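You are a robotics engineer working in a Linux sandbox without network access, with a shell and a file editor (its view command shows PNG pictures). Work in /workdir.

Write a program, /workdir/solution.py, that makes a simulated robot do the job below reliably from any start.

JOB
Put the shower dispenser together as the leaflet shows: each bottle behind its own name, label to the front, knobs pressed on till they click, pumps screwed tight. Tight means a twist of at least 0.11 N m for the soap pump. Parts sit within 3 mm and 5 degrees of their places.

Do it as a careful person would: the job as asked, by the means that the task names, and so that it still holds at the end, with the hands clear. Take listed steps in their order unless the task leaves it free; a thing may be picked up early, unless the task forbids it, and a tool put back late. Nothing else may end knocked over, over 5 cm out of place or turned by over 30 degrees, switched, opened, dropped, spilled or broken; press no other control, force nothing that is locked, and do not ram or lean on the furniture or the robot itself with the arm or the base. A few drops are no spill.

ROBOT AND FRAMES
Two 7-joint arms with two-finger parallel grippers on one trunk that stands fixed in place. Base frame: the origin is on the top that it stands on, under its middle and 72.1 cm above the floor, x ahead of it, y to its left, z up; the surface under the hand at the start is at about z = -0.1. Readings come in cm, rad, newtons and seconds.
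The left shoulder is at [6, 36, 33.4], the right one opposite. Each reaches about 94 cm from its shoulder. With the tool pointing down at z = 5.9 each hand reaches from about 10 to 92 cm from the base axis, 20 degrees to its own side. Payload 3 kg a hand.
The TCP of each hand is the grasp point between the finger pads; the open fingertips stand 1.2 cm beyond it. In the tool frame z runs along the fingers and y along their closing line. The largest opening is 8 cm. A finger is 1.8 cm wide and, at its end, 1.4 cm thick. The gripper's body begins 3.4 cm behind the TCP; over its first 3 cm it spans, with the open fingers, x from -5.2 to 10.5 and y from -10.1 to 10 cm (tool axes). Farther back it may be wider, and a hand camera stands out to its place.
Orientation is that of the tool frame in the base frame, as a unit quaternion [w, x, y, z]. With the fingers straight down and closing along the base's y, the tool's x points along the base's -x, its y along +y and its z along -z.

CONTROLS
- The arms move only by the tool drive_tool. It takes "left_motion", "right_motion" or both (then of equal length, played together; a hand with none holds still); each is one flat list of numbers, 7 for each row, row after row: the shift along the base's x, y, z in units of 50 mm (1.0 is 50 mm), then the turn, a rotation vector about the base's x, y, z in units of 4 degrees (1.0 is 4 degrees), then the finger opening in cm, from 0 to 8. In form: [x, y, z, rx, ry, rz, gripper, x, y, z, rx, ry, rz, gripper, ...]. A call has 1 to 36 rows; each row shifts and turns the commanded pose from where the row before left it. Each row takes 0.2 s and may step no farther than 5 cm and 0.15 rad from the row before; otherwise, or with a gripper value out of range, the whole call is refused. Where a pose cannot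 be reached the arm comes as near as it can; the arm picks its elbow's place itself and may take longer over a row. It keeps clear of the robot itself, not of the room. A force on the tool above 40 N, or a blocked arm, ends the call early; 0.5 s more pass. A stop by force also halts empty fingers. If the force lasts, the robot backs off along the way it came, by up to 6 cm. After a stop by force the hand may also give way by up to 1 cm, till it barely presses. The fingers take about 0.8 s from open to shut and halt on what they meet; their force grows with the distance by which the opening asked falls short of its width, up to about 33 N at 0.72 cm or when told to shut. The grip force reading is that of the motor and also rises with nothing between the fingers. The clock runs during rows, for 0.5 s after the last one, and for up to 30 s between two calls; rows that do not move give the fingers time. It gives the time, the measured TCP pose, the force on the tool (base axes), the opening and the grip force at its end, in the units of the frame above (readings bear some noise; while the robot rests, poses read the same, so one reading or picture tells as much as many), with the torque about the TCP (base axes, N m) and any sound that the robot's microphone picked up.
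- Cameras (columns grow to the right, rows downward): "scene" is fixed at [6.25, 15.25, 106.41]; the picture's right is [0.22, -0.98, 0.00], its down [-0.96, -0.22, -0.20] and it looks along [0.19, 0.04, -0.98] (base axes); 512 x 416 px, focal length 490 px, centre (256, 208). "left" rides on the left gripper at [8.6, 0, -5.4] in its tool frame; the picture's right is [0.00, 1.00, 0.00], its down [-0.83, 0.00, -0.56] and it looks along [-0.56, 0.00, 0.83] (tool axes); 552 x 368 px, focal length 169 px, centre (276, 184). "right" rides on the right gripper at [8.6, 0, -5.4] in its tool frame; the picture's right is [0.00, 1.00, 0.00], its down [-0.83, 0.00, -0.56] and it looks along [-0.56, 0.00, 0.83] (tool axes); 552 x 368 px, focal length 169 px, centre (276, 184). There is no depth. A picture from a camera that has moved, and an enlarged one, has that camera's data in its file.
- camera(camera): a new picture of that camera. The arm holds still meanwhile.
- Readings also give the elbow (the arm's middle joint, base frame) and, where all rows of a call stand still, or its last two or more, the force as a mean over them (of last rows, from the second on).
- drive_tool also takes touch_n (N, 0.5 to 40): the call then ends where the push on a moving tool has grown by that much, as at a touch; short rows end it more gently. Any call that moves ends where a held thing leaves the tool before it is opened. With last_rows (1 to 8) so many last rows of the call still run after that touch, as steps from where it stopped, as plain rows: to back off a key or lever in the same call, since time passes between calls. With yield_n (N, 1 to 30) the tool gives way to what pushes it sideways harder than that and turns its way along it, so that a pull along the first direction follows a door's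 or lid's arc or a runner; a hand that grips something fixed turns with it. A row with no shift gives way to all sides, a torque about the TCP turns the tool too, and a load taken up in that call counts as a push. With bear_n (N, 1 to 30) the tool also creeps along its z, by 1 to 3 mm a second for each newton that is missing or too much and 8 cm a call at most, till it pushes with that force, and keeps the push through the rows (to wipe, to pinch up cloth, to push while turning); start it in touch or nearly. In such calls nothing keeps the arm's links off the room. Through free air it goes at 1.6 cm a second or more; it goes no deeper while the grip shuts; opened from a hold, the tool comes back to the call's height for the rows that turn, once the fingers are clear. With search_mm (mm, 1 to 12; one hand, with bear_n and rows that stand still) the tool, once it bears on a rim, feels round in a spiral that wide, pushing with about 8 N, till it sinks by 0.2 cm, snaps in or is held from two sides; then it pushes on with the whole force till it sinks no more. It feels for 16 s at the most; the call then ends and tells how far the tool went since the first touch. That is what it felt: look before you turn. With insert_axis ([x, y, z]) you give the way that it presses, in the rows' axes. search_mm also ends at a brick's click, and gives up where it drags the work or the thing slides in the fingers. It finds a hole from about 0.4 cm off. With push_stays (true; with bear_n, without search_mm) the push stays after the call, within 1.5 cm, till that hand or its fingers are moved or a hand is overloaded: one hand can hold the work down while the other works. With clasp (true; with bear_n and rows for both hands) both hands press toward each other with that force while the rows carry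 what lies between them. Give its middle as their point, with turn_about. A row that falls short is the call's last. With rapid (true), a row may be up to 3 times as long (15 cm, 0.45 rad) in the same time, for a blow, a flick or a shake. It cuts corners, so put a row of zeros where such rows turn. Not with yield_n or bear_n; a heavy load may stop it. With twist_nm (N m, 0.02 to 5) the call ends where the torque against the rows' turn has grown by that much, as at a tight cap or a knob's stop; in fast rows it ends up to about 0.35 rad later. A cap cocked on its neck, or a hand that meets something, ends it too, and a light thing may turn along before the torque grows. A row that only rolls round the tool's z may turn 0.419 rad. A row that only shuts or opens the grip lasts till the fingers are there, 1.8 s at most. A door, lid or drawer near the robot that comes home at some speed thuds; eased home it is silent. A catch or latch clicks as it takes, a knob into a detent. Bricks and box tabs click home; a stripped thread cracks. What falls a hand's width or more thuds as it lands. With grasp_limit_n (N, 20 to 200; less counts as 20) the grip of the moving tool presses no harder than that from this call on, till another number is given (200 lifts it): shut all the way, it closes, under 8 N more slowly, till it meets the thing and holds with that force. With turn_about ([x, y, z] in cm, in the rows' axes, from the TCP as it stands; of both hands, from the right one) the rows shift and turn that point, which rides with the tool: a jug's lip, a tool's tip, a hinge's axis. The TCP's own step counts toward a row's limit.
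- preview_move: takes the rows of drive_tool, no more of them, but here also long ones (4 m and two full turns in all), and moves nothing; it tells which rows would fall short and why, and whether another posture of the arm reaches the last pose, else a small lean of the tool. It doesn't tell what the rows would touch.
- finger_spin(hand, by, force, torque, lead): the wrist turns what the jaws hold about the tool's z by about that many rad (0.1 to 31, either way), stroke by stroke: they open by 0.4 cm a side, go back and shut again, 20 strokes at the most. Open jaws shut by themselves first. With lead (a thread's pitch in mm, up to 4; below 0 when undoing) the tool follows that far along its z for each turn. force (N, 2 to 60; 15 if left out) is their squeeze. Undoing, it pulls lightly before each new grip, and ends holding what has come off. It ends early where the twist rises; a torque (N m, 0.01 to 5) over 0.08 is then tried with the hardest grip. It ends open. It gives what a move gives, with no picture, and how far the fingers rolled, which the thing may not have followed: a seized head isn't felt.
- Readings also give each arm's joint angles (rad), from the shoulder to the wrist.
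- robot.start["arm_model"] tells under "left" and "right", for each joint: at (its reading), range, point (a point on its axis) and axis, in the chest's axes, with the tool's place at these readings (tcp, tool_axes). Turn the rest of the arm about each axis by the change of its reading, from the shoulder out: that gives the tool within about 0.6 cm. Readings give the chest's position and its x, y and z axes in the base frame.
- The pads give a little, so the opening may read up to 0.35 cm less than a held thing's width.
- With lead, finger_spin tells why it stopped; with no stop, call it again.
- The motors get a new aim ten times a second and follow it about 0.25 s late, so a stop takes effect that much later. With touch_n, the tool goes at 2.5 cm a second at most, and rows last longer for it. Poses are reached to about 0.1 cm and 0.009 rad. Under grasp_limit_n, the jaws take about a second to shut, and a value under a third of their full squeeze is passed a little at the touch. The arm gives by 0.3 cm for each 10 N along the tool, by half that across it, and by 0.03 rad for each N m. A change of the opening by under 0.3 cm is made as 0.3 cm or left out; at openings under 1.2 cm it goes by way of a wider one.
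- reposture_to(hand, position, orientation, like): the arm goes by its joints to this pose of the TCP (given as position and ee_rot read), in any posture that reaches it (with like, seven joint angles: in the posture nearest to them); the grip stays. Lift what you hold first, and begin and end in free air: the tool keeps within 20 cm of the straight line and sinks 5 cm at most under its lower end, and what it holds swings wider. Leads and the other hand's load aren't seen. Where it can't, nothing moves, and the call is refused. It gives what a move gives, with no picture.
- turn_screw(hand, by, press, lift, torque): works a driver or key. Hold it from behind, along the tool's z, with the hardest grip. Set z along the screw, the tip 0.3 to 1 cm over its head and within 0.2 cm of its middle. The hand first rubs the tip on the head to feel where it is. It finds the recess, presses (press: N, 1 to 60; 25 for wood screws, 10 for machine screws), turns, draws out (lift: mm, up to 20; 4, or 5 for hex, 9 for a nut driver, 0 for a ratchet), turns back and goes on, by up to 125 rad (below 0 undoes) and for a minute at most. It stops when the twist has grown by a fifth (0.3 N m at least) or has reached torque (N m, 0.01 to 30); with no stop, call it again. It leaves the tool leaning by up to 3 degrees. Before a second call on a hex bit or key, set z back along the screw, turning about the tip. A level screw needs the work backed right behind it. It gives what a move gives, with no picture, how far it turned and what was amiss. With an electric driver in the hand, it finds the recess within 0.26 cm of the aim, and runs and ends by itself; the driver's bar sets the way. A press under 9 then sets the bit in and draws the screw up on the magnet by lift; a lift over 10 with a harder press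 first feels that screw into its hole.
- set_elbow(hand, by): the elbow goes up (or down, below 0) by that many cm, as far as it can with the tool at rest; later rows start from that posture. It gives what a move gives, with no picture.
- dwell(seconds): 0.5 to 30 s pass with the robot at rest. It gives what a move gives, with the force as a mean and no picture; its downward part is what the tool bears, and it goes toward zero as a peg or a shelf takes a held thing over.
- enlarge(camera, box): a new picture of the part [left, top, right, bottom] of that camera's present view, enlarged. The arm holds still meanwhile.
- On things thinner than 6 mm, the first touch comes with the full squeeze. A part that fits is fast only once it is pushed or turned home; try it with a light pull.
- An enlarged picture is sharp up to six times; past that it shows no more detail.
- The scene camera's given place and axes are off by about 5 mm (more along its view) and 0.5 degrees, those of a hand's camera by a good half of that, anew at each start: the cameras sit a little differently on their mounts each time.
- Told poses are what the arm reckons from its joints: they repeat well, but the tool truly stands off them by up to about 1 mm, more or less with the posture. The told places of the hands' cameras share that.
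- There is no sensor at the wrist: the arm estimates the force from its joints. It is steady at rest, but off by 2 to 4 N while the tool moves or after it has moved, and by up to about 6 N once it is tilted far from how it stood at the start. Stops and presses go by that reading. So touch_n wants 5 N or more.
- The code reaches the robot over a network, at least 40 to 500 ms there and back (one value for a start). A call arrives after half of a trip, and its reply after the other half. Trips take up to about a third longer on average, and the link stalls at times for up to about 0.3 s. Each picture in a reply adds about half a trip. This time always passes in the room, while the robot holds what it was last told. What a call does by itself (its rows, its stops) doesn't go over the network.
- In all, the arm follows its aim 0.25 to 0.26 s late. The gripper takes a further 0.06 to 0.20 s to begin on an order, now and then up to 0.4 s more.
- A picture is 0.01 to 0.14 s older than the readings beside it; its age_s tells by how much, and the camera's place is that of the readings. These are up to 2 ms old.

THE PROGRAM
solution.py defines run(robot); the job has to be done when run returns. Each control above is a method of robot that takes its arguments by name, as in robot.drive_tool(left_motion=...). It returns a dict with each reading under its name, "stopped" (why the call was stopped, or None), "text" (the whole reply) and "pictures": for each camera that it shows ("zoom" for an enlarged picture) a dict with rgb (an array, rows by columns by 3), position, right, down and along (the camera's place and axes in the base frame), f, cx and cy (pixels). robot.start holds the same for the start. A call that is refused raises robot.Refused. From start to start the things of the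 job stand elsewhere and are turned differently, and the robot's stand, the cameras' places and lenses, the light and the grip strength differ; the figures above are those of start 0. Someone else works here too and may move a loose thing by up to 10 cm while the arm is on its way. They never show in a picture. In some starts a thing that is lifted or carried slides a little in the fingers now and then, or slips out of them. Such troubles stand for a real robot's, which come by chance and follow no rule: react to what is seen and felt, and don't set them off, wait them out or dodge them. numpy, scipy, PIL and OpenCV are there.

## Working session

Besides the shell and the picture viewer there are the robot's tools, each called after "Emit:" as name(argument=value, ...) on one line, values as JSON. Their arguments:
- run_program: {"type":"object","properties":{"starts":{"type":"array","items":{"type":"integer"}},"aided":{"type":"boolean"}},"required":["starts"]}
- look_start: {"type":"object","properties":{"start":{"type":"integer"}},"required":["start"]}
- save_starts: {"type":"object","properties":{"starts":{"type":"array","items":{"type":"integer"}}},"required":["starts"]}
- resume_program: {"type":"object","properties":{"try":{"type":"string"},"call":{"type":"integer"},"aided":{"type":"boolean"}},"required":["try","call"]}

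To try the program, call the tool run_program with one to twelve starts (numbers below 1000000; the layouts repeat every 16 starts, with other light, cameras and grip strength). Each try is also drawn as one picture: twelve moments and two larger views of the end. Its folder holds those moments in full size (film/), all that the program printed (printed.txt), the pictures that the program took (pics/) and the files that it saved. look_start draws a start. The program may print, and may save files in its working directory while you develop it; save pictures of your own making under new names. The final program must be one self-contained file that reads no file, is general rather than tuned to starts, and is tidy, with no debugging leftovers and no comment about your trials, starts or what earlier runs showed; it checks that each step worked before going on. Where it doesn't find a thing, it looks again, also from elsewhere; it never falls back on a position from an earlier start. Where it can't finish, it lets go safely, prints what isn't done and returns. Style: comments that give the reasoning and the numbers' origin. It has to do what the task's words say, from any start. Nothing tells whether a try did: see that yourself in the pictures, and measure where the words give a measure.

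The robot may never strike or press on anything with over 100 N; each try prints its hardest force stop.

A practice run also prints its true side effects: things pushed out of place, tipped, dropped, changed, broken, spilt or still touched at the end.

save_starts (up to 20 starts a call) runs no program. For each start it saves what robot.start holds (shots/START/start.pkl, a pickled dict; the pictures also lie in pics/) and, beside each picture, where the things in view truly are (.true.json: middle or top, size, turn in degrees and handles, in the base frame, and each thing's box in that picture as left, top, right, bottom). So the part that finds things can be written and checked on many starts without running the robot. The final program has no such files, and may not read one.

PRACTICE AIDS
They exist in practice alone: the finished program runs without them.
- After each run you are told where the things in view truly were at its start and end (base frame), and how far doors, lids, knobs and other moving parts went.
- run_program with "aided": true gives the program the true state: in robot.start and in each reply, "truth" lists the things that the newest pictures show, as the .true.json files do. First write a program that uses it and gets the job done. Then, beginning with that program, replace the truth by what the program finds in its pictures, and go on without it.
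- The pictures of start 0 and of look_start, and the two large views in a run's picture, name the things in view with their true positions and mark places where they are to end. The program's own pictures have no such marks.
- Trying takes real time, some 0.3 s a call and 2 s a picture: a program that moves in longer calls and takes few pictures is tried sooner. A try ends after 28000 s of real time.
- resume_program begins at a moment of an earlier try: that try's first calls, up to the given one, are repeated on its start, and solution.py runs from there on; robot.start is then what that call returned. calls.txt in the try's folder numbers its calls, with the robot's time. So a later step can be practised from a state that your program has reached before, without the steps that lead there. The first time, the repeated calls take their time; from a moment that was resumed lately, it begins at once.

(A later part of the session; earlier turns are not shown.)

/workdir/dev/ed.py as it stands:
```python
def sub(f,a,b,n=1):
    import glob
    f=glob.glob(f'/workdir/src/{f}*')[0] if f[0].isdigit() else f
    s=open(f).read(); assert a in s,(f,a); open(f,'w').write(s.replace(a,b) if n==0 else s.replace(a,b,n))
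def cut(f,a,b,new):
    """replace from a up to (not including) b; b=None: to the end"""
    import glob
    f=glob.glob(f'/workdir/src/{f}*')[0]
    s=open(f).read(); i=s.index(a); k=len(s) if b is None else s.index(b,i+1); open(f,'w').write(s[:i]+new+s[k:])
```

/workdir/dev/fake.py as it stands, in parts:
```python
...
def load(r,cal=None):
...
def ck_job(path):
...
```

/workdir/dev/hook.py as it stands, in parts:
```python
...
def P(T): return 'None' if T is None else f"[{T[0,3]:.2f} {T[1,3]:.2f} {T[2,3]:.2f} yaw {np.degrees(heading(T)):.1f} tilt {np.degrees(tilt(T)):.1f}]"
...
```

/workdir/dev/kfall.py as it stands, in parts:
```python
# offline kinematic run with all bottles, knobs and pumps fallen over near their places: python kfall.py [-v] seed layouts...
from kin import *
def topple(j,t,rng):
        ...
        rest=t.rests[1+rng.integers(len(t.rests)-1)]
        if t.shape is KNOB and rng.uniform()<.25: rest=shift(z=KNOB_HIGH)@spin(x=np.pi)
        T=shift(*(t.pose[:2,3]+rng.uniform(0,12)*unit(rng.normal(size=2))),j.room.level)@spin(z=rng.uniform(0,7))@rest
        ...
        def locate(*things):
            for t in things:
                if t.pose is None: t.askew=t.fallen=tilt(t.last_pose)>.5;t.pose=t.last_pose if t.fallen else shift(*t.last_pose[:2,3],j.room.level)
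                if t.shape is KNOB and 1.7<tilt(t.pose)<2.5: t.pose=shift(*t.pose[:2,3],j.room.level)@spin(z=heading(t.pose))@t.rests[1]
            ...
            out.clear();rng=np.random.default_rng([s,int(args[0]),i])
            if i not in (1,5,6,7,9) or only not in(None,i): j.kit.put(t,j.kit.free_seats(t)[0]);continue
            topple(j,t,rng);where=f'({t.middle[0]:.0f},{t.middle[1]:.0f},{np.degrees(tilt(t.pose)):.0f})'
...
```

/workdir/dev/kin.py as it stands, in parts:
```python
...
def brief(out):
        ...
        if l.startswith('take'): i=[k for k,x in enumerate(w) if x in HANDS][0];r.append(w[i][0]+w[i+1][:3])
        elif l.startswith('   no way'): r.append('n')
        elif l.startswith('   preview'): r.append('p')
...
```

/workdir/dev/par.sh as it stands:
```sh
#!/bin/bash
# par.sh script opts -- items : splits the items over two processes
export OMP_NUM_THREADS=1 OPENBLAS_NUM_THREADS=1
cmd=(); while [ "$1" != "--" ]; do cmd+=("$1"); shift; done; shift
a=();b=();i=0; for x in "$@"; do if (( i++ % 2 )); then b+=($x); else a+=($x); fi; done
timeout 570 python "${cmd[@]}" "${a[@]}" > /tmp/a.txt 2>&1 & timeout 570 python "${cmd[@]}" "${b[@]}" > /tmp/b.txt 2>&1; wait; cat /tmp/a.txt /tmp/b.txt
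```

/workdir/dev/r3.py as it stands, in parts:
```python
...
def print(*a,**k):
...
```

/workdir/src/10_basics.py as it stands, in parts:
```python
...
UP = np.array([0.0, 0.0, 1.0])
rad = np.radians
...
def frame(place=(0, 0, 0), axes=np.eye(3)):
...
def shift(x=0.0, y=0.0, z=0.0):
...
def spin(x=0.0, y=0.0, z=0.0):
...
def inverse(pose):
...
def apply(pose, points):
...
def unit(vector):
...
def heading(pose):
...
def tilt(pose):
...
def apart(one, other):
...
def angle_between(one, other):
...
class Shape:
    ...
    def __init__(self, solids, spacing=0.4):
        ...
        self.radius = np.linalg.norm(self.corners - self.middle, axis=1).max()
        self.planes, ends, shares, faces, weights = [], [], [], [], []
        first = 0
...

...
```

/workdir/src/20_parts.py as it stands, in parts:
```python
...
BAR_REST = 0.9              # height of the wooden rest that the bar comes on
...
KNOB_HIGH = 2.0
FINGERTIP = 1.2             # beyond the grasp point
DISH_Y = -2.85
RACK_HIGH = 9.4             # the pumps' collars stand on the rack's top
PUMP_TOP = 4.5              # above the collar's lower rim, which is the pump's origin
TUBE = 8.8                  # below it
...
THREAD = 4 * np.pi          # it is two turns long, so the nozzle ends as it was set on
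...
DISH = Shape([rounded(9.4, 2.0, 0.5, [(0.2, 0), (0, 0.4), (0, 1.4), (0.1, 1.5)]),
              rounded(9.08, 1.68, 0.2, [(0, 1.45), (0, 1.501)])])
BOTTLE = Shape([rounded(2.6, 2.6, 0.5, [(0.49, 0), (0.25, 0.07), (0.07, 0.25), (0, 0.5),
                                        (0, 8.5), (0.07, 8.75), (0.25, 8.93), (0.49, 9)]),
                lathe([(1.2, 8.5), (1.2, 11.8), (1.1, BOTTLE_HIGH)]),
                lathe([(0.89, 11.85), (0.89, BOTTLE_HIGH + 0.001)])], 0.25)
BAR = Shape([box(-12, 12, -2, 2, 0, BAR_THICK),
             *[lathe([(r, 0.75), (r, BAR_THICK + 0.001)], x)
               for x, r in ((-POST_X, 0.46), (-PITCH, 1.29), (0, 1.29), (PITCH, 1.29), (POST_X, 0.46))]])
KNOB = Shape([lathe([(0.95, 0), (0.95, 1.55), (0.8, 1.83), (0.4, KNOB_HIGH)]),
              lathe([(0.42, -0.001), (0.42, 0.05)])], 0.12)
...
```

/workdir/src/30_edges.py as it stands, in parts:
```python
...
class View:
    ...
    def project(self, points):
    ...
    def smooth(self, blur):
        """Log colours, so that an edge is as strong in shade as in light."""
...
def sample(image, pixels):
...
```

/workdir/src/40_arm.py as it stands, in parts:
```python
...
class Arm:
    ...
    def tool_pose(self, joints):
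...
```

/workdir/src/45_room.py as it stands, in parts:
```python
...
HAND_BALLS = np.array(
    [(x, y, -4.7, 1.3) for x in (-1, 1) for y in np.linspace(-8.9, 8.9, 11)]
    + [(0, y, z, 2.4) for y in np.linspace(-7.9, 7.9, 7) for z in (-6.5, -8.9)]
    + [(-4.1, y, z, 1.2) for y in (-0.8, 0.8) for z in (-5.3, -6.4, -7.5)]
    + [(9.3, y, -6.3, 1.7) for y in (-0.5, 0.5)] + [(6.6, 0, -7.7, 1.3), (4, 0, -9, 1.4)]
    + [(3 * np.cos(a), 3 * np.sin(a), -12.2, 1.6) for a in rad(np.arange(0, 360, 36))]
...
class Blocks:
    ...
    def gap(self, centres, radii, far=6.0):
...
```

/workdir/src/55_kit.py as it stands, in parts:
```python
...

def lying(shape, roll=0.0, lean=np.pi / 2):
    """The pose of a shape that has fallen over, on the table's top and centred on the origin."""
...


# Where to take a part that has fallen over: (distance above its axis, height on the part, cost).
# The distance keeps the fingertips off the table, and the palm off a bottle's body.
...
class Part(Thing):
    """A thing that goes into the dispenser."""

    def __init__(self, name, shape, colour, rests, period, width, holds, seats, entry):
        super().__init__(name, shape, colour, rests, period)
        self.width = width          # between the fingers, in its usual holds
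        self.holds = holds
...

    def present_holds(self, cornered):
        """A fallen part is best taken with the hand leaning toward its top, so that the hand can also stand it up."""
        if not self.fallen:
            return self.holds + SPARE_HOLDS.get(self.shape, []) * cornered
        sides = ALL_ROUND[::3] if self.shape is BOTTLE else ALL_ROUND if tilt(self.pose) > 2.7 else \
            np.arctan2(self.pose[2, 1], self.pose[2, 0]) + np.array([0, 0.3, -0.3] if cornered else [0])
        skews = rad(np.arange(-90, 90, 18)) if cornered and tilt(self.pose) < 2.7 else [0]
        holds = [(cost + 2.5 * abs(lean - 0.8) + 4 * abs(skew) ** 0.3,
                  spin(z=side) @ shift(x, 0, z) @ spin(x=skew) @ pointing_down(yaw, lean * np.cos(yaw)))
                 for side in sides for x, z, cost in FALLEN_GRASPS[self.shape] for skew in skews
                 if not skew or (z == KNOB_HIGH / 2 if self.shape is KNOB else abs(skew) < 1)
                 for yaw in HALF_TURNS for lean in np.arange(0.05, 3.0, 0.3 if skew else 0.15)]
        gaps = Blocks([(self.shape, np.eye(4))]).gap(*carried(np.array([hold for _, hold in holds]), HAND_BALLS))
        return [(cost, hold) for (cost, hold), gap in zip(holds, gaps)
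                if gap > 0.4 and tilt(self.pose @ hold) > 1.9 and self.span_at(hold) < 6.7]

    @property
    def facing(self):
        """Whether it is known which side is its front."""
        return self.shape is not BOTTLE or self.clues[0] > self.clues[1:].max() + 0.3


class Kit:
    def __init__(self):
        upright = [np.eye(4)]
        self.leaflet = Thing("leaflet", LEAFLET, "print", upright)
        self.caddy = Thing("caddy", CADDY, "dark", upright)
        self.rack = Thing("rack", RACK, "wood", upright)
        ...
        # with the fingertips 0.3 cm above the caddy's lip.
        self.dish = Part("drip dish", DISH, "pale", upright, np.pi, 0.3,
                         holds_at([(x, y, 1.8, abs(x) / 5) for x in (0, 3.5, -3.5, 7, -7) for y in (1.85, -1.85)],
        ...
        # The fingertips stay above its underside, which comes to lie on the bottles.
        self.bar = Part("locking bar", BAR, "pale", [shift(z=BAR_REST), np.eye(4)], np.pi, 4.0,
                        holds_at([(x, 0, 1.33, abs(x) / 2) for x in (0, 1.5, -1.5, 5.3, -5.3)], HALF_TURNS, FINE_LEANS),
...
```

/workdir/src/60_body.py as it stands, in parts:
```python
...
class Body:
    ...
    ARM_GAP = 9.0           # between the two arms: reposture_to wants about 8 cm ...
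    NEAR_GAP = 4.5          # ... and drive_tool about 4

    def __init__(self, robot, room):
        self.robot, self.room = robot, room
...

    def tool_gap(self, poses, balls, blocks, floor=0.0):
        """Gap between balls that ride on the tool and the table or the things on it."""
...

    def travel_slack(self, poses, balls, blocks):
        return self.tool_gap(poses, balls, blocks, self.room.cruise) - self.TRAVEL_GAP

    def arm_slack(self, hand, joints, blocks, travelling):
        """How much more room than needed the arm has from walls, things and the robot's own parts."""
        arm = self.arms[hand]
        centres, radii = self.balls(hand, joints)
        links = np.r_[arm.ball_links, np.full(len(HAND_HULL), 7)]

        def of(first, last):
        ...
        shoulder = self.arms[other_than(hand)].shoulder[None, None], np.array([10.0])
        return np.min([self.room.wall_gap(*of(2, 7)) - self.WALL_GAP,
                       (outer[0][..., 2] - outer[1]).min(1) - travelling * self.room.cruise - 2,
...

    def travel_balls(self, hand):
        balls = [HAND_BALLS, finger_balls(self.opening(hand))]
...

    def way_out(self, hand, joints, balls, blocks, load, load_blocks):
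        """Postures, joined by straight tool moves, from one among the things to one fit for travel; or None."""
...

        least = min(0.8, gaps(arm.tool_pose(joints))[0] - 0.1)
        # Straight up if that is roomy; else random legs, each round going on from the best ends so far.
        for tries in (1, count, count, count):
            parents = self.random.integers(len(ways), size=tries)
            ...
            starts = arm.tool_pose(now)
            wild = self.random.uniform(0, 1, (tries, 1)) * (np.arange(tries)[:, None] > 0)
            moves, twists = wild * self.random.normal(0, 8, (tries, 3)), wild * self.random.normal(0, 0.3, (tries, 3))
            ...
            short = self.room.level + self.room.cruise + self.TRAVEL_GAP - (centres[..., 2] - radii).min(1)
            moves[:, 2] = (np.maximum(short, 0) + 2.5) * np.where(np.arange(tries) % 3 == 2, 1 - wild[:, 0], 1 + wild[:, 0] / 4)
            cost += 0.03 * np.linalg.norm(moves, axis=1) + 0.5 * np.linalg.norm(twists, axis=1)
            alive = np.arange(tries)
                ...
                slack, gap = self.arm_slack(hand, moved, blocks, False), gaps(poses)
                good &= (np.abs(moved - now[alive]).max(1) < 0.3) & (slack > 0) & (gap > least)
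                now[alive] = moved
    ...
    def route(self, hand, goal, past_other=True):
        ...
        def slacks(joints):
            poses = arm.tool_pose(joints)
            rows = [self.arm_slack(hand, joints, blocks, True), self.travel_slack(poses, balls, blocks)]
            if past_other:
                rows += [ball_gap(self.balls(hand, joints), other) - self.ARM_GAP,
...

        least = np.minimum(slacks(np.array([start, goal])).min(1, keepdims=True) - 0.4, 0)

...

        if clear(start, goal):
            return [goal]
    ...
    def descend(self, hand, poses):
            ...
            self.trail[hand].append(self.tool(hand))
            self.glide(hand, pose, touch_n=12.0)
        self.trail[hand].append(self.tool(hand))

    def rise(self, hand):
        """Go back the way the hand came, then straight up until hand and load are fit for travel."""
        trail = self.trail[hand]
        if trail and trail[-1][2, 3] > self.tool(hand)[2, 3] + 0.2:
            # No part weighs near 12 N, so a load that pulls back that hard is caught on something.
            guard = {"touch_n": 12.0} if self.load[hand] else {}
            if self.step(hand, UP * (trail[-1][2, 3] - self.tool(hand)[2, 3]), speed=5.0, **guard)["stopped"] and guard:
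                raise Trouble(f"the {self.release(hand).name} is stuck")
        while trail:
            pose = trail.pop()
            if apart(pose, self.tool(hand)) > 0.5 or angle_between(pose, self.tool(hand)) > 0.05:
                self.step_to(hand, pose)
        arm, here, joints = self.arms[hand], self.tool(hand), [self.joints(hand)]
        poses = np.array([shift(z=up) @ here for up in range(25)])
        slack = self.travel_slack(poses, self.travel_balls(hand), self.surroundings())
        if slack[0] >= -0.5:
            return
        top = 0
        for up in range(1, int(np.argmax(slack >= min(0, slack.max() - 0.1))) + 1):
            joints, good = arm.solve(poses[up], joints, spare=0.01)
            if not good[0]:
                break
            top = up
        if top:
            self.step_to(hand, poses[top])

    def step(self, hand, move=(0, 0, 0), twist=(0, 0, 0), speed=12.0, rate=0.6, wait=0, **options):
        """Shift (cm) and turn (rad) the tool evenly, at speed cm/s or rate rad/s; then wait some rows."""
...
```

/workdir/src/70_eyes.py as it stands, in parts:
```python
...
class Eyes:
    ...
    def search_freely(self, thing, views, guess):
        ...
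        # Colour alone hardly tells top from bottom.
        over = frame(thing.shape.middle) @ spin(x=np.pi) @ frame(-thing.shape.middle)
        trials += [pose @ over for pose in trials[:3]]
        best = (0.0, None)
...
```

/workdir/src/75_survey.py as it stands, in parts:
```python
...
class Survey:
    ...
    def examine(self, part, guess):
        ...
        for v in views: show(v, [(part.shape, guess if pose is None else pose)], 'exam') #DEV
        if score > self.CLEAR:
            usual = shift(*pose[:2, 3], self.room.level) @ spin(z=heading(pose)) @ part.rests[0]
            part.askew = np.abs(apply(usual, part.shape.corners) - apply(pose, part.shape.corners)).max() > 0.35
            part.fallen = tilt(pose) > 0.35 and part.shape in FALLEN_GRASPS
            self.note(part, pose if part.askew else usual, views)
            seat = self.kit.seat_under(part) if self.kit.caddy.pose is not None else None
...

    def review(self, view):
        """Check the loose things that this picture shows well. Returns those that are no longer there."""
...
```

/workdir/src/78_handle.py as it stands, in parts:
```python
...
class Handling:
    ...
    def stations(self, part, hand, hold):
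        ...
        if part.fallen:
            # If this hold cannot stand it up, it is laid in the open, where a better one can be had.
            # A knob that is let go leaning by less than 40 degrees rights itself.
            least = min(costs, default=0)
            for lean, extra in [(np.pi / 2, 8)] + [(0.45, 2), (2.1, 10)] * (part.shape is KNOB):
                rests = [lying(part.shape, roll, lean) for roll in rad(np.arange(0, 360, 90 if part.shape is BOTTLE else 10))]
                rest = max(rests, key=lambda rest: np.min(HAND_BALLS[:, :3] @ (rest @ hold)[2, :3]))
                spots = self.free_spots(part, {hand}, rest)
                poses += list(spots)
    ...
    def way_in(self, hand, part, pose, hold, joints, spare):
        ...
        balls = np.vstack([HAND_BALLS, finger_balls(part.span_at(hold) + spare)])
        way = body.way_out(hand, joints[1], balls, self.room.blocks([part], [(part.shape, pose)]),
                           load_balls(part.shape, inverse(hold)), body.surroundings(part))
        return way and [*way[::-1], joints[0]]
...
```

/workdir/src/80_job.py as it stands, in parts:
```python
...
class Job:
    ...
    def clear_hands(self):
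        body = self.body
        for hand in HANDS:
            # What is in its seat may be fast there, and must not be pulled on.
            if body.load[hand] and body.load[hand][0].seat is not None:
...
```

View /tmp/m.png

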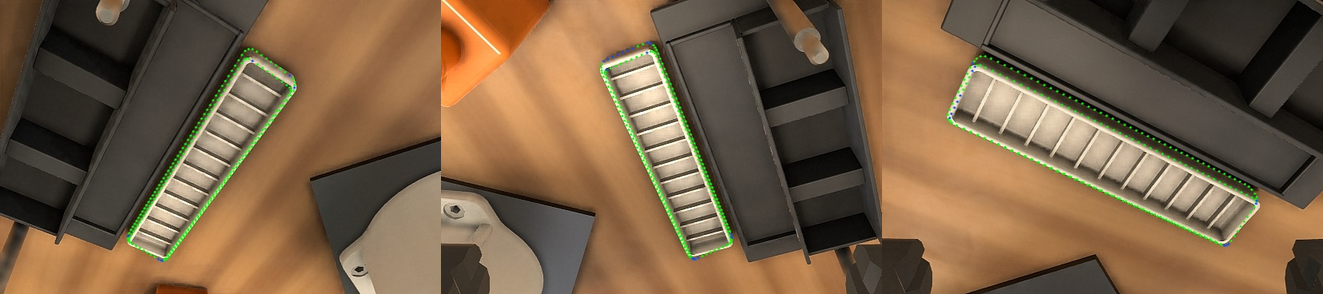

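```bash
cd /workdir
cd dev && cat > t.py <<'EOF'
from fake import *
for f in sorted(glob.glob('../runs/*/ex_*.pkl')):
    i,guess,rs=pickle.load(open(f,'rb'))
    if i: continue
    j=ck_job(f.replace('ex_','ck_x'));vs=[load(r) for r in rs]
    import lib;lib.print=lambda *a,**k:None
    sc,pose=j.eyes.search_freely(j.kit.dish,vs,guess);print(f,sc,P(pose))
    xs=np.linspace(-7,7,141)
    for v in vs:
        line=np.mean([sample(v.smooth(0.8).mean(2),v.project(apply(pose,np.c_[xs,0*xs+y,0*xs+.75]))) for y in (-.4,0,.4)],0)
        line=line-ndimage.gaussian_filter1d(line,8)
        ps=np.arange(1.3,2.0,.05)
        print('  ',line.std().round(3),np.array([abs(np.mean(line*np.exp(2j*np.pi*xs/p))) for p in ps])*100)
EOF
python t.py; sed -n 1,75p ../src/30_edges.py
```

```text
../runs/031_start11/ex_94.pkl 0.7110775735448313 [61.65 24.94 -0.08 yaw 144.9 tilt 1.4]
   0.144 [0.471 1.669 1.09  1.756 4.978 7.137 7.401 5.973 3.646 1.288 0.5   1.45  1.63  1.264]
   0.098 [0.525 1.04  0.619 1.186 2.319 2.883 2.827 2.463 2.103 1.809 1.46  0.992 0.48  0.339]
   0.091 [1.046 1.069 0.796 1.602 2.616 3.119 3.008 2.469 1.774 1.151 0.738 0.562 0.514 0.48 ]
../runs/032_start8/ex_79.pkl 0.7121529415174404 [26.88 -31.81 -0.00 yaw -99.0 tilt 2.3]
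   0.205 [ 0.735  1.871  1.922  1.957  5.83   9.202 10.405  9.271  6.586  3.448  0.81   1.108  1.836  1.763]
   0.187 [0.27  1.799 1.539 1.796 5.62  8.587 9.442 8.189 5.625 2.76  0.443 1.186 1.773 1.654]
   0.134 [0.755 1.245 1.645 2.175 3.471 4.797 5.379 5.014 3.937 2.574 1.357 0.72  0.79  0.884]
../runs/032_start9/ex_127.pkl 0.6558768430815671 [20.44 -18.50 1.15 yaw -52.6 tilt 167.0]
   0.188 [ 0.769  1.776  1.709  2.001  5.762  8.972 10.082  8.933  6.282  3.198  0.638  1.237  1.92   1.802]
   0.212 [ 0.613  2.162  1.679  2.397  6.963 10.37  11.205  9.553  6.428  3.099  1.053  1.84   2.308  2.006]
   0.136 [0.903 1.338 1.572 2.342 3.829 5.077 5.474 4.957 3.84  2.587 1.65  1.289 1.249 1.164]
../runs/032_start9/ex_78.pkl 0.7282359023169294 [34.94 -41.25 -0.30 yaw 106.0 tilt 1.5]
   0.158 [0.562 1.601 1.317 1.599 4.55  6.754 7.249 6.118 4.049 1.867 0.507 1.133 1.437 1.244]
   0.177 [0.357 1.89  1.822 1.449 5.147 8.192 9.193 8.093 5.662 2.898 0.653 1.    1.562 1.446]
   0.187 [0.838 1.667 1.86  1.242 4.311 7.408 8.819 8.21  6.132 3.521 1.4   1.322 1.921 1.938]
# ---------------------------------------------------------------------------
# Pictures, and fitting shapes to their edges
# ---------------------------------------------------------------------------

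# The hand camera's given place in the tool frame (columns: right, down, along).
MOUNT = frame((8.62, 0.02, -5.355), Rotation.from_matrix(
    [[-0.0016, -0.8268, -0.5625], [1.0, -0.0016, -0.0005], [-0.0005, -0.5625, 0.8268]]).as_matrix())


class View:
    """A picture with its camera. mount_error is that camera's live calibration (6 numbers)."""

    def __init__(self, picture, camera, mount_error, opening=None):
        self.rgb = np.ascontiguousarray(picture["rgb"][..., :3], np.uint8)
        self.f = picture["f"]
        self.centre = np.array([picture["cx"], picture["cy"]]) - 0.5      # as array indices
        self.size = np.array(self.rgb.shape[1::-1])
        axes = np.array([picture["right"], picture["down"], picture["along"]], float).T
        self.told = frame(picture["position"], Rotation.from_matrix(axes).as_matrix())
        self.camera, self.mount_error, self.opening = camera, mount_error, opening
        self.tool = self.told @ inverse(MOUNT)
        self._smooth = {}

    @property
    def pose(self):
        return self.told @ nudge(self.mount_error)

    def pixels(self, in_camera):
        return in_camera[..., :2] / np.maximum(in_camera[..., 2:], 0.1) * self.f + self.centre

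    def project(self, points):
        return self.pixels(apply(inverse(self.pose), points))

    def contains(self, pixels, margin=2):
        return np.all((pixels >= margin) & (pixels <= self.size - 1 - margin), -1)

    def rays(self, pixels):
        flat = (np.asarray(pixels, float) - self.centre) / self.f
        return np.concatenate([flat, np.ones_like(flat[..., :1])], -1) @ self.pose[:3, :3].T

    def on_level(self, pixels, z):
        """Where the sight lines of these pixels meet a level plane."""
        rays, eye = self.rays(pixels), self.pose[:3, 3]
        return eye + rays * (z - eye[2]) / np.minimum(rays[..., 2:], -1e-3)

    def smooth(self, blur):
        """Log colours, so that an edge is as strong in shade as in light."""
        if blur not in self._smooth:
            self._smooth[blur] = cv2.GaussianBlur(np.log(self.rgb + np.float32(40)), (0, 0), blur)
        return self._smooth[blur]

    def fingers(self):
        half = shift(y=self.opening / 2)
        return [(FINGER, self.tool @ half), (FINGER, self.tool @ spin(z=np.pi) @ half)]

    def shows(self, points, screens=(), own_hand=True):
        """Which points are in the picture and behind none of the (shape, pose) screens."""
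        shown = self.contains(self.project(points)) & (apply(inverse(self.pose), points)[:, 2] > 1)
        if self.opening is not None:
            screens = [*screens, (PALM, self.tool), *(self.fingers() if own_hand else [])]
        for shape, pose in screens:
            back = inverse(pose)
            shown[shown] = ~shape.hides(apply(back, self.pose[:3, 3]), apply(back, points[shown]), -0.06)
        return shown


def sample(image, pixels):
    grid = np.asarray(pixels, np.float32)
    flat = grid.reshape(-1, grid.shape[-2], 2)
    values = cv2.remap(image, flat, None, cv2.INTER_LINEAR, borderMode=cv2.BORDER_REPLICATE)
    return values.reshape(grid.shape[:-1] + image.shape[2:])


class Sighting:
    """One shape in one picture. locate(x) gives its pose in the camera for the unknowns x."""
```

```bash
cd /workdir/dev && python - <<'EOF'
from ed import *
# --- A: safety
cut('60','    def tool_gap(','    def travel_slack(','''    def tool_gaps(self, poses, balls, blocks, floor=0.0):
        """Gaps from balls that ride on the tool to the table, to the things on it and to the robot's fixed parts."""
        centres, radii = carried(poses, balls)
        above = (centres[..., 2] - radii).min(1) - self.room.level - floor
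        return np.array([above, blocks.gap(centres, radii), self.fixed_blocks.gap(centres, radii)])

    def tool_gap(self, poses, balls, blocks, floor=0.0):
        return self.tool_gaps(poses, balls, blocks, floor).min(0)

''')
sub('60','''    def arm_slack(self, hand, joints, blocks, travelling):
        """How much more room than needed the arm has from walls, things and the robot's own parts."""
''','''    def arm_slack(self, hand, joints, blocks, travelling):
        return self.arm_slacks(hand, joints, blocks, travelling).min(0)

    def arm_slacks(self, hand, joints, blocks, travelling):
        """How much more room than needed the arm has from walls, things and the robot's own parts."""
''')
cut('60','        return np.min([self.room.wall_gap','    def travel_balls','''        return np.array([self.room.wall_gap(*of(2, 7)) - self.WALL_GAP,
                         (outer[0][..., 2] - outer[1]).min(1) - travelling * self.room.cruise - 2,
                         blocks.gap(*of(2, 5)) - 1.5, blocks.gap(*of(6, 6)) - 0.3,
                         self.fixed_blocks.gap(*outer) - 1.5, self.fixed_blocks.gap(*body) - 1.2,
                         foot.gap(*outer, 13.0) - (self.ARM_GAP if travelling else self.NEAR_GAP),
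                         ball_gap(of(2, 7), shoulder) - travelling * self.ARM_GAP,
                         foot.gap(*body, 8.0) - travelling * self.NEAR_GAP,
                         ball_gap(of(0, 1), of(5, 6)) - 1, ball_gap(of(0, 3), body) - 1.5])

''')
sub('60','''        least = min(0.8, gaps(arm.tool_pose(joints))[0] - 0.1)
        # Straight up if that is roomy; else random legs, each round going on from the best ends so far.
        for tries in (1, count, count, count):''','''        least_gap = min(0.8, gaps(arm.tool_pose(joints))[0] - 0.1)
        least_slack = min(0.0, self.arm_slack(hand, joints, blocks, False)[0] - 0.1)
        # Straight up if that is roomy; else random legs, each round going on from the best ends so far.
        for tries in (4, count, count, count):''')
sub('60','''(np.arange(tries)[:, None] > 0)''','''(np.arange(tries)[:, None] > 3)''')
sub('60','''            moves[:, 2] = (np.maximum(short, 0) + 2.5) * np.where(np.arange(tries) % 3 == 2, 1 - wild[:, 0], 1 + wild[:, 0] / 4)
''','''            stretch = 1 + wild[:, 0] * np.where(np.arange(tries) % 3 == 2, -1, 0.25)
            moves[:, 2] = (np.maximum(short, 0) + 2.5) * stretch
            moves[:4, 2] += (0, 2, 4, 6)
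''')
sub('60','(slack > 0) & (gap > least)','(slack > least_slack) & (gap > least_gap)')
sub('60','''            rows = [self.arm_slack(hand, joints, blocks, True), self.travel_slack(poses, balls, blocks)]
''','''            rows = [*self.tool_gaps(poses, balls, blocks, self.room.cruise) - self.TRAVEL_GAP,
                    *self.arm_slacks(hand, joints, blocks, True)]
''')
cut('60','        least = np.minimum(slacks(np.array([start, goal]))','        if clear(start, goal):','''        cramped = slacks(np.array([start, goal]))[:, None] - 0.4
        # Nothing slows a swing at a touch, so none starts with the hand close to a thing.
        if cramped[1].min() < -1.5:
            return None

        def clear(one, other):
            steps = np.linspace(one, other, 3 + int(np.abs(other - one).max() / 0.04))
            tips = arm.tool_pose(steps)[:, :3, 3]
            # reposture_to itself allows the tool 20 cm off the straight line and 5 cm under its ends.
            straight = np.linalg.norm(tips - np.linspace(tips[0], tips[-1], len(tips)), axis=1).max() < 15
            if not straight or tips[:, 2].min() < min(tips[[0, -1], 2]) - 3:
                return False
            # Each kind of gap may be as tight as at an end; those to table and things only near that end.
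            away = np.linalg.norm(tips[:, None] - ends[:, :3, 3], axis=2)
            least = cramped + 0.25 * away * (np.arange(len(cramped)) < 2)[:, None, None]
            return np.all(slacks(steps) >= np.minimum(least.min(2), 0))

''')
cut('60','    def rise(self, hand):','    def step(self, hand','''    def rise(self, hand):
        """Go back the way the hand came, and on until hand and load are fit for travel."""
        trail, self.trail[hand] = self.trail[hand], []
        if trail and trail[-1][2, 3] > self.tool(hand)[2, 3] + 0.2:
            # No part weighs near 12 N, so a load that pulls back that hard is caught on something.
            if self.step(hand, UP * (trail[-1][2, 3] - self.tool(hand)[2, 3]), touch_n=self.BUMP)["stopped"] \\
                    and self.load[hand]:
                raise Trouble(f"the {self.release(hand).name} is stuck")
        for pose in trail[::-1]:
            if apart(pose, self.tool(hand)) > 0.5 or angle_between(pose, self.tool(hand)) > 0.05:
                if not self.creep(hand, pose):
                    break
        for _ in range(4):
            balls, blocks = self.travel_balls(hand), self.surroundings()
            if self.travel_slack(self.tool(hand)[None], balls, blocks)[0] >= -0.5:
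                return
            way = self.way_out(hand, self.joints(hand), balls, blocks, balls[-1:], blocks)
            poses = self.arms[hand].tool_pose(way[1:]) if way else [shift(z=3.0) @ self.tool(hand)]
            all(self.creep(hand, pose) for pose in poses)

    def creep(self, hand, goal):
        """A straight move, slow enough to stop at a touch. Returns whether the tool got there."""
        stopped = self.step_to(hand, goal, touch_n=self.BUMP)["stopped"]
        return not stopped and apart(self.tool(hand), goal) < 1.0 and angle_between(self.tool(hand), goal) < 0.1

''')
sub('60','self.glide(hand, pose, touch_n=12.0)','self.glide(hand, pose, touch_n=self.BUMP)')
sub('60','''    NEAR_GAP = 4.5          # ... and drive_tool about 4
''','''    NEAR_GAP = 4.5          # ... and drive_tool about 4
    BUMP = 12.0             # N: twice what the force estimate may be off by in a tilting move
''')
sub('79','''        body = self.body
        end = THREAD if''','''        body = self.body
        body.trail[hand].clear()        # it won't lead back from where the wrist ends up
        end = THREAD if''')
EOF
grep -n "trail" ../src/*.py; sed -n '/^class Thing/,/^def likeness/p' ../src/50_find.py
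```

```text
../src/60_body.py:43:        self.trail = {hand: [] for hand in HANDS}       # tool poses that lead back to travelling height
../src/60_body.py:402:            self.trail[hand].append(self.tool(hand))
../src/60_body.py:404:        self.trail[hand].append(self.tool(hand))
../src/60_body.py:408:        trail, self.trail[hand] = self.trail[hand], []
../src/60_body.py:409:        if trail and trail[-1][2, 3] > self.tool(hand)[2, 3] + 0.2:
../src/60_body.py:411:            if self.step(hand, UP * (trail[-1][2, 3] - self.tool(hand)[2, 3]), touch_n=self.BUMP)["stopped"] \
../src/60_body.py:414:        for pose in trail[::-1]:
../src/79_fit.py:185:        body.trail[hand].clear()        # it won't lead back from where the wrist ends up
../src/80_job.py:91:                body.trail[hand].append(body.tool(hand))
class Thing:
    """Something on the table. pose is None as long as it isn't known where it is."""

    def __init__(self, name, shape, colour, rests, period=2 * np.pi):
        self.name, self.shape, self.colour = name, shape, colour
        self.rests = rests          # the ways it can lie on the table, the usual one first
        self.period = period        # the turn about its z after which its outline is the same
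        self.pose = None
        self.askew = False          # whether it lies otherwise than in its usual way
        self.last_pose = None       # where to begin looking for it
        self.bearers = []           # things that it stands in or on, which don't hide it

    @property
    def middle(self):
        return apply(self.pose, self.shape.middle)

    def lose(self):
        if self.pose is not None:
            self.pose, self.last_pose = None, self.pose

    def aligned(self, pose, like):
        """Of the poses that look the same as this one, that nearest to another."""
        turned = heading(inverse(like) @ pose)
        return pose @ spin(z=(wrap(turned, self.period) if self.period else 0) - turned)

    def has_stayed(self, before, after):
        return apart(before, after) < 1.2 and angle_between(self.aligned(after, before), before) < 0.3

    def corners(self):
        return apply(self.pose, self.shape.corners)


def outline(shape, to_pixels, size):
    """The shape's filled outline, as far as it has the part's colour."""
    mask = np.zeros(size, np.uint8)
    for index, solid in enumerate(shape.solids[:4] if shape is PUMP else shape.solids):
        corners = np.clip(to_pixels(solid) * 8, -1e5, 1e5).round().astype(np.int32)
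        is_hole = shape is BAR and index > 0
        cv2.fillConvexPoly(mask, cv2.convexHull(corners), int(not is_hole), shift=3)
    return mask


def rim_around(mask, width):
    width = max(2, int(round(width)))
    grown = cv2.dilate(mask, cv2.getStructuringElement(cv2.MORPH_ELLIPSE, (2 * width + 1,) * 2))
    return grown - mask


def covered(view, placed):
    """The pixels that these (shape, pose) pairs take up, with a little to spare."""
    mask = np.zeros(view.rgb.shape[:2], np.uint8)
    for shape, pose in placed:
        to_camera = inverse(view.pose) @ pose
        for solid in shape.solids:
            points = apply(to_camera, solid)
            front, behind = points[points[:, 2] >= 1], points[points[:, 2] < 1]
            if len(front):
                cuts = behind[:, None] + (front - behind[:, None]) \
                    * ((1 - behind[:, None, 2:]) / (front[:, 2:] - behind[:, None, 2:]))
                pixels = view.pixels(np.vstack([front, cuts.reshape(-1, 3)]))
                cv2.fillConvexPoly(mask, cv2.convexHull(np.clip(pixels, -3e4, 3e4).round().astype(np.int32)), 1)
    return cv2.dilate(mask, np.ones((5, 5), np.uint8)) > 0


def robot_pixels(view, fixed, balls):
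    """The pixels that show the robot itself."""
    own = [(PALM, view.tool), *view.fingers()] if view.opening is not None else []
    mask = covered(view, fixed + own).astype(np.uint8)
    for centre, radius in zip(apply(inverse(view.pose), balls[0]), balls[1]):
        if centre[2] > radius + 2:
            # Off the picture's middle a ball's image is drawn out.
            size = (radius + 0.7) * view.f * np.linalg.norm(centre) / centre[2] ** 2
            cv2.circle(mask, tuple(int(v) for v in view.pixels(centre)), int(size), 1, -1)
    return mask > 0


def likeness(view, thing, pose, hidden):
```

```bash
cd /workdir/dev && python - <<'EOF'
from ed import *
cut('60','    def way_out(','        least_gap =','''    def way_out(self, hand, joints, pairs):
        """Postures, joined by straight tool moves, from one among the things to one fit for travel; or None.

        pairs: balls that ride on the tool, each lot with the blocks that it has to keep off."""
        arm, ways, count = self.arms[hand], [(0.0, [joints])], 150
        both, blocks = np.vstack([balls for balls, _ in pairs]), pairs[0][1]

        def gaps(poses):
            return np.min([self.tool_gap(poses, *pair) for pair in pairs], 0)

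''')
sub('60','self.way_out(hand, self.joints(hand), balls, blocks, balls[-1:], blocks)','self.way_out(hand, self.joints(hand), [(balls, blocks)])')
sub('78','''        way = body.way_out(hand, joints[1], balls, self.room.blocks([part], [(part.shape, pose)]),
                           load_balls(part.shape, inverse(hold)), body.surroundings(part))''','''        way = body.way_out(hand, joints[1], [(balls, self.room.blocks([part], [(part.shape, pose)])),
                                             (load_balls(part.shape, inverse(hold)), body.surroundings(part))])''')
cut('55','def lying(','# Where to take a part','''def resting(shape, axes):
    """The pose of a shape that is turned like this, on the table's top and centred on the origin."""
    corners = apply(axes, shape.corners[shape.corners[:, 2] >= 0])
    return shift(*-corners.mean(0)[:2], -corners[:, 2].min()) @ axes


def lying(shape, roll=0.0, lean=np.pi / 2):
    return resting(shape, spin(y=lean) @ spin(z=roll))


def hand_uppermost(rests, hold):
    return max(rests, key=lambda rest: np.min(HAND_BALLS[:, :3] @ (rest @ hold)[2, :3]))


''')
sub('55','''    """A thing that goes into the dispenser."""

''','''    """A thing that goes into the dispenser."""

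    STEEPEST = 0.35     # rad: tilted farther than this it counts as fallen

''')
cut('55','    def present_holds(','    @property\n    def facing','''    def present_holds(self, cornered):
        if not self.fallen:
            return self.holds + SPARE_HOLDS.get(self.shape, []) * cornered
        holds = self.fallen_holds(cornered)
        gaps = Blocks([(self.shape, np.eye(4))]).gap(*carried(np.array([hold for _, hold in holds]), HAND_BALLS))
        return [(cost, hold) for (cost, hold), gap in zip(holds, gaps)
                if gap > 0.4 and tilt(self.pose @ hold) > 1.9 and self.span_at(hold) < 6.7]

    def fallen_holds(self, cornered):
        """It is best taken with the hand leaning toward its top, so that the hand can also stand it up."""
        sides = ALL_ROUND[::3] if self.shape is BOTTLE else ALL_ROUND if tilt(self.pose) > 2.7 else \\
            np.arctan2(self.pose[2, 1], self.pose[2, 0]) + np.array([0, 0.3, -0.3] if cornered else [0])
        skews = rad(np.arange(-90, 90, 18)) if cornered and tilt(self.pose) < 2.7 else [0]
        return [(cost + 2.5 * abs(lean - 0.8) + 4 * abs(skew) ** 0.3,
                 spin(z=side) @ shift(x, 0, z) @ spin(x=skew) @ pointing_down(yaw, lean * np.cos(yaw)))
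                for side in sides for x, z, cost in FALLEN_GRASPS[self.shape] for skew in skews
                if not skew or (z == KNOB_HIGH / 2 if self.shape is KNOB else abs(skew) < 1)
                for yaw in HALF_TURNS for lean in np.arange(0.05, 3.0, 0.3 if skew else 0.15)]

    def stopovers(self, hold):
        """(cost, pose on the table) of the ways to leave the fallen part if this hold cannot stand it up."""
        # Lying in the open it offers better holds. A knob let go leaning by less than 40 degrees rights itself.
        rolls = rad(np.arange(0, 360, 90 if self.shape is BOTTLE else 10))
        return [(cost, hand_uppermost([lying(self.shape, roll, lean) for roll in rolls], hold))
                for lean, cost in [(np.pi / 2, 8)] + [(0.45, 2), (2.1, 10)] * (self.shape is KNOB)]

''')
sub('55','''class Kit:
''','''class Slab(Part):
    """The dish or the bar. Fallen, it is taken by one end, turned over in the air and laid down far end first."""

    STEEPEST = 0.5

    def width_at(self, hold):
        by_rim = abs(hold[1, 3]) > 1.65
        return self.width if by_rim else np.ptp(self.shape.corners[:, 1:] @ hold[1:3, 1])

    def span_at(self, hold):
        return round(self.width_at(hold), 1)

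    def is_firm(self, hold):
        return np.abs(hold[1:3, 1]).max() > 0.95

    def is_ready(self, hold):
        return not self.fallen

    def fallen_holds(self, cornered):
        holds = []
        for side in ALL_ROUND[::1 if cornered else 3]:
            middle = frame(self.shape.middle) @ spin(x=side)
            # On edge the pads have to cover the dish's rim; else they go as deep as the table lets them.
            above = 1.5 if abs(np.sin(side)) > 0.95 else 1.5 - np.ptp(self.shape.corners @ middle[:3, 2]) / 2
            holds += [(2.5 * abs(lean - 1.1) + (8.2 - x) / 2 + 4 * abs(np.sin(2 * side)),
                       middle @ spin(z=end) @ shift(x, 0, above) @ pointing_down(yaw, lean * np.cos(yaw)))
                      for end in HALF_TURNS for x in (8.2, 4, 0) for yaw in HALF_TURNS
                      for lean in np.arange(-0.6, 1.6, 0.15)]
        return holds

    def stopovers(self, hold):
        sloping = [(5 * slope, lying(self.shape, lean=-slope * np.sign(hold[0, 3]))) for slope in (0.4, 0.6, 0.8, 1.0)]
        as_held = hand_uppermost([resting(self.shape, spin(x=side)) for side in ALL_ROUND], hold)
        return sloping * bool(self.is_firm(hold) and abs(hold[0, 3]) > 6) + [(14, as_held)]


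class Kit:
''')
sub('55','''        upright = [np.eye(4)]
''','''        upright, on_edge = [np.eye(4)], spin(x=np.pi / 2)
''')
sub('55','''self.dish = Part("drip dish", DISH, "pale", upright, np.pi, 0.3,''','''self.dish = Slab("drip dish", DISH, "pale", [*upright, resting(DISH, on_edge)], np.pi, 0.3,''')
sub('55','''self.bar = Part("locking bar", BAR, "pale", [shift(z=BAR_REST), np.eye(4)], np.pi, 4.0,''','''self.bar = Slab("locking bar", BAR, "pale", [shift(z=BAR_REST), *upright, resting(BAR, on_edge)], np.pi, 4.0,''')
cut('78','            # If this hold cannot stand it up','                spots = self.free_spots(part, {hand}, rest)','''            least = min(costs, default=0)
            for extra, rest in part.stopovers(hold):
''')
sub('20','''DISH_Y = -2.85
''','''DISH_Y = -2.85
RIB_PITCH = 1.58            # of the ribs in the dish
''')
sub('75','''        if score > self.CLEAR:
            usual =''','''        if score > self.CLEAR:
            if part.shape is DISH and not self.ribs_agree(pose, views):
                pose = eyes.measure_freely(part, pose @ DISH.turned_over, views)[0]
                print('   turned over', P(pose)) #DEV
            usual =''')
sub('75','''tilt(pose) > 0.35 and part.shape in FALLEN_GRASPS''','''tilt(pose) > part.STEEPEST''')
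sub('75','''    def review(self, view):''','''    @staticmethod
    def ribs_agree(pose, views):
        """Whether the dish's ribs show on the side that this pose takes for its top. Its outline hardly tells."""
        along, votes = np.linspace(-7, 7, 141), 0.0
        for view in views:
            line = sample(view.smooth(0.8).mean(2), view.project(apply(pose, np.outer(along, (1, 0, 0)) + DISH.middle)))
            line -= ndimage.gaussian_filter1d(line, 8)
            ripple = abs(np.mean(line * np.exp(2j * np.pi * along / RIB_PITCH)))    # 0.03 to 0.11 where they show
            votes += (ripple - 0.015) * unit(view.pose[:3, 3] - pose[:3, 3]) @ pose[:3, 2]
            print('   ripple', round(ripple, 3)) #DEV
        return votes > 0

    def review(self, view):''')
sub('70','''        over = frame(thing.shape.middle) @ spin(x=np.pi) @ frame(-thing.shape.middle)
        trials += [pose @ over for pose in trials[:3]]''','''        trials += [pose @ thing.shape.turned_over for pose in trials[:3]]''')
sub('10','''        self.planes, ends,''','''        self.turned_over = frame(self.middle) @ spin(x=np.pi) @ frame(-self.middle)
        self.planes, ends,''')
sub('kfall.py',"        if t.shape is KNOB and rng","        if t.shape is DISH and rng.uniform()<.7: rest=resting(DISH,spin(x=np.pi))\n        if t.shape is BAR: rest=t.rests[2]\n        if t.shape is KNOB and rng")
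sub('kfall.py',"(1,5,6,7,9)","(0,1,4,5,6,7,9)")
sub('kfall.py',"                if t.pose is None: t.askew","                if t.pose is None and isinstance(t,Slab) and tilt(t.last_pose)<1.1 and abs(t.last_pose[2,1])<.1: t.askew=t.fallen=False;t.pose=shift(*t.last_pose[:2,3],j.room.level)@spin(z=heading(t.last_pose))\n                if t.pose is None: t.askew")
sub('kin.py',"        elif l.startswith('   no way')","        elif l.startswith('   station'): r.append('s'+w[-1][:-3])\n        elif l.startswith('   no way')")
EOF
time ./par.sh kfall.py -o 0 1 -- 0 1 2 3 4 5 6 7 8 9 10 11
```

```text
0 OK [47 calls 13 swings 20s] 
   0 di(16,-2,180) r16. s57 r1.6
2 OK [40 calls 8 swings 24s] 
   0 di(26,-33,90) r5.9 s34 r1.4
4 OK [38 calls 6 swings 27s] 
   0 di(19,-41,90) r6.0 s34 r1.9
6 OK [43 calls 9 swings 21s] 
   0 di(29,-48,180) r17. s57 r1.1
8 OK [45 calls 11 swings 19s] 
   0 di(33,-38,180) l8.7 n n s57 l0.7
10 OK [43 calls 9 swings 27s] 
   0 di(15,-55,90) r4.7 s34 r2.0
1 OK [63 calls 14 swings 41s] 
   0 di(27,16,180) r17. s180 l7.6 s57 r1.2
3 OK [42 calls 8 swings 26s] 
   0 di(19,-49,180) r9.2 s57 r2.4
5 OK [66 calls 19 swings 46s] 
   0 di(16,-51,90) r4.9 s34 r0.9 s0 l0.8
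7 OK [52 calls 14 swings 28s] 
   0 di(17,-48,90) r11. n n n s45 l2.8
9 OK [46 calls 13 swings 31s] 
   0 di(24,-37,90) l6.1 n n n n n n n s45 l1.6
11 OK [44 calls 11 swings 26s] 
   0 di(21,-28,90) l6.5 s34 l0.7
real	3m22.247s
user	5m34.659s
sys	0m5.155s
```

```bash
cd /workdir/dev && ./par.sh kin.py -- 0 1 2 3 4 5 6 7 8 9 10 11 12 13 14 15 | cut -c1-260
```

```text
0 OK di r1.1 | bo l1.4 | bo l3.1 | bo l2.0 | ba l0.5 | kn r0.2 | kn r2.0 | pu r0.1 | pu r0.1 | pu l0.6 [293 calls 45 swings 30s]
2 OK di l1.6 | bo r0.2 | bo r0.1 | bo l0.1 | ba l0.2 | kn l2.5 | kn r1.7 | pu r0.1 | pu r0.2 | pu r0.2 [282 calls 38 swings 17s]
4 OK di r5.2 | bo r0.1 | bo r0.1 | bo l0.2 | ba l0.2 | kn l0.3 | kn r2.5 | pu r0.6 | pu r0.6 | pu r0.2 [289 calls 41 swings 34s]
6 OK di l2.4 | bo r0.2 | bo r0.1 | bo l0.4 | ba l0.2 | kn l2.2 | kn l2.2 | pu r0.7 | pu r0.7 | pu r1.0 [290 calls 42 swings 25s]
8 OK di l2.2 | bo r0.3 | bo r0.1 | bo l0.1 | ba l0.2 | kn l0.9 | kn r1.7 | pu r0.6 | pu r0.4 | pu r0.2 [287 calls 41 swings 20s]
10 OK di r7.3 | bo r0.1 | bo r0.1 | bo l0.1 | ba l0.2 | kn l1.7 | kn r3.6 | pu r1.4 | pu r1.1 | pu r0.6 [285 calls 39 swings 31s]
12 OK di l3.1 | bo r0.5 | bo r0.4 | bo r0.1 | ba l0.2 | kn l0.1 | kn r2.6 | pu r0.2 | pu r0.2 | pu r0.5 [287 calls 43 swings 23s]
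14 OK di l3.5 | bo r1.3 | bo r0.4 | bo l0.3 | ba l0.2 | kn l1.0 | kn r2.1 | pu r0.6 | pu r1.3 | pu r1.6 [297 calls 46 swings 27s]
1 OK di r0.7 | bo l2.7 | bo l1.1 | bo l2.4 | ba l0.6 | kn r4.0 | kn r0.4 | pu r0.0 | pu r0.1 | pu r0.2 [292 calls 44 swings 26s]
3 OK di r3.9 | bo l0.2 | bo r0.4 | bo r0.1 | ba l1.3 | kn r1.4 | kn r1.1 | pu r0.1 | pu r0.5 | pu r0.8 [285 calls 41 swings 18s]
5 OK di r3.5 s0 l0.8 | bo l0.3 | bo l1.3 | bo l0.1 | ba l5.5 | kn l4.5 | kn r4.7 | pu r1.7 | pu r1.8 | pu r1.9 [334 calls 69 swings 67s]
7 OK di r6.6 | bo r0.6 | bo r1.6 | bo l0.1 | ba l0.1 | kn r6.0 | kn r4.6 | pu r1.7 | pu r1.8 | pu r1.9 [298 calls 43 swings 73s]
9 OK di l2.0 | bo r2.2 n r2.3 n r2.4 | bo r3.3 n l3.6 n r4.1 n l4.3 n r4.6 n r3.9 n l4.1 | bo l1.1 | ba r2.0 | kn r4.1 | kn r0.5 | pu l0.2 | pu l0.4 | pu r1.1 [316 calls 69 swings 59s]
11 OK di l2.9 | bo l0.0 | bo l0.0 | bo l0.1 | ba l0.2 | kn l0.7 | kn r2.4 | pu r0.4 | pu r0.6 | pu r1.2 [291 calls 43 swings 22s]
13 OK di r5.3 | bo l0.6 | bo r1.2 | bo l0.1 | ba l0.2 | kn l1.2 | kn l1.0 | pu r0.8 | pu r1.3 | pu r1.6 [291 calls 41 swings 27s]
15 OK di l3.7 | bo l0.6 | bo r0.5 | bo l0.1 | ba l0.2 | kn r1.2 | kn r2.0 | pu r0.1 | pu r0.2 | pu r0.2 [285 calls 41 swings 18s]
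```

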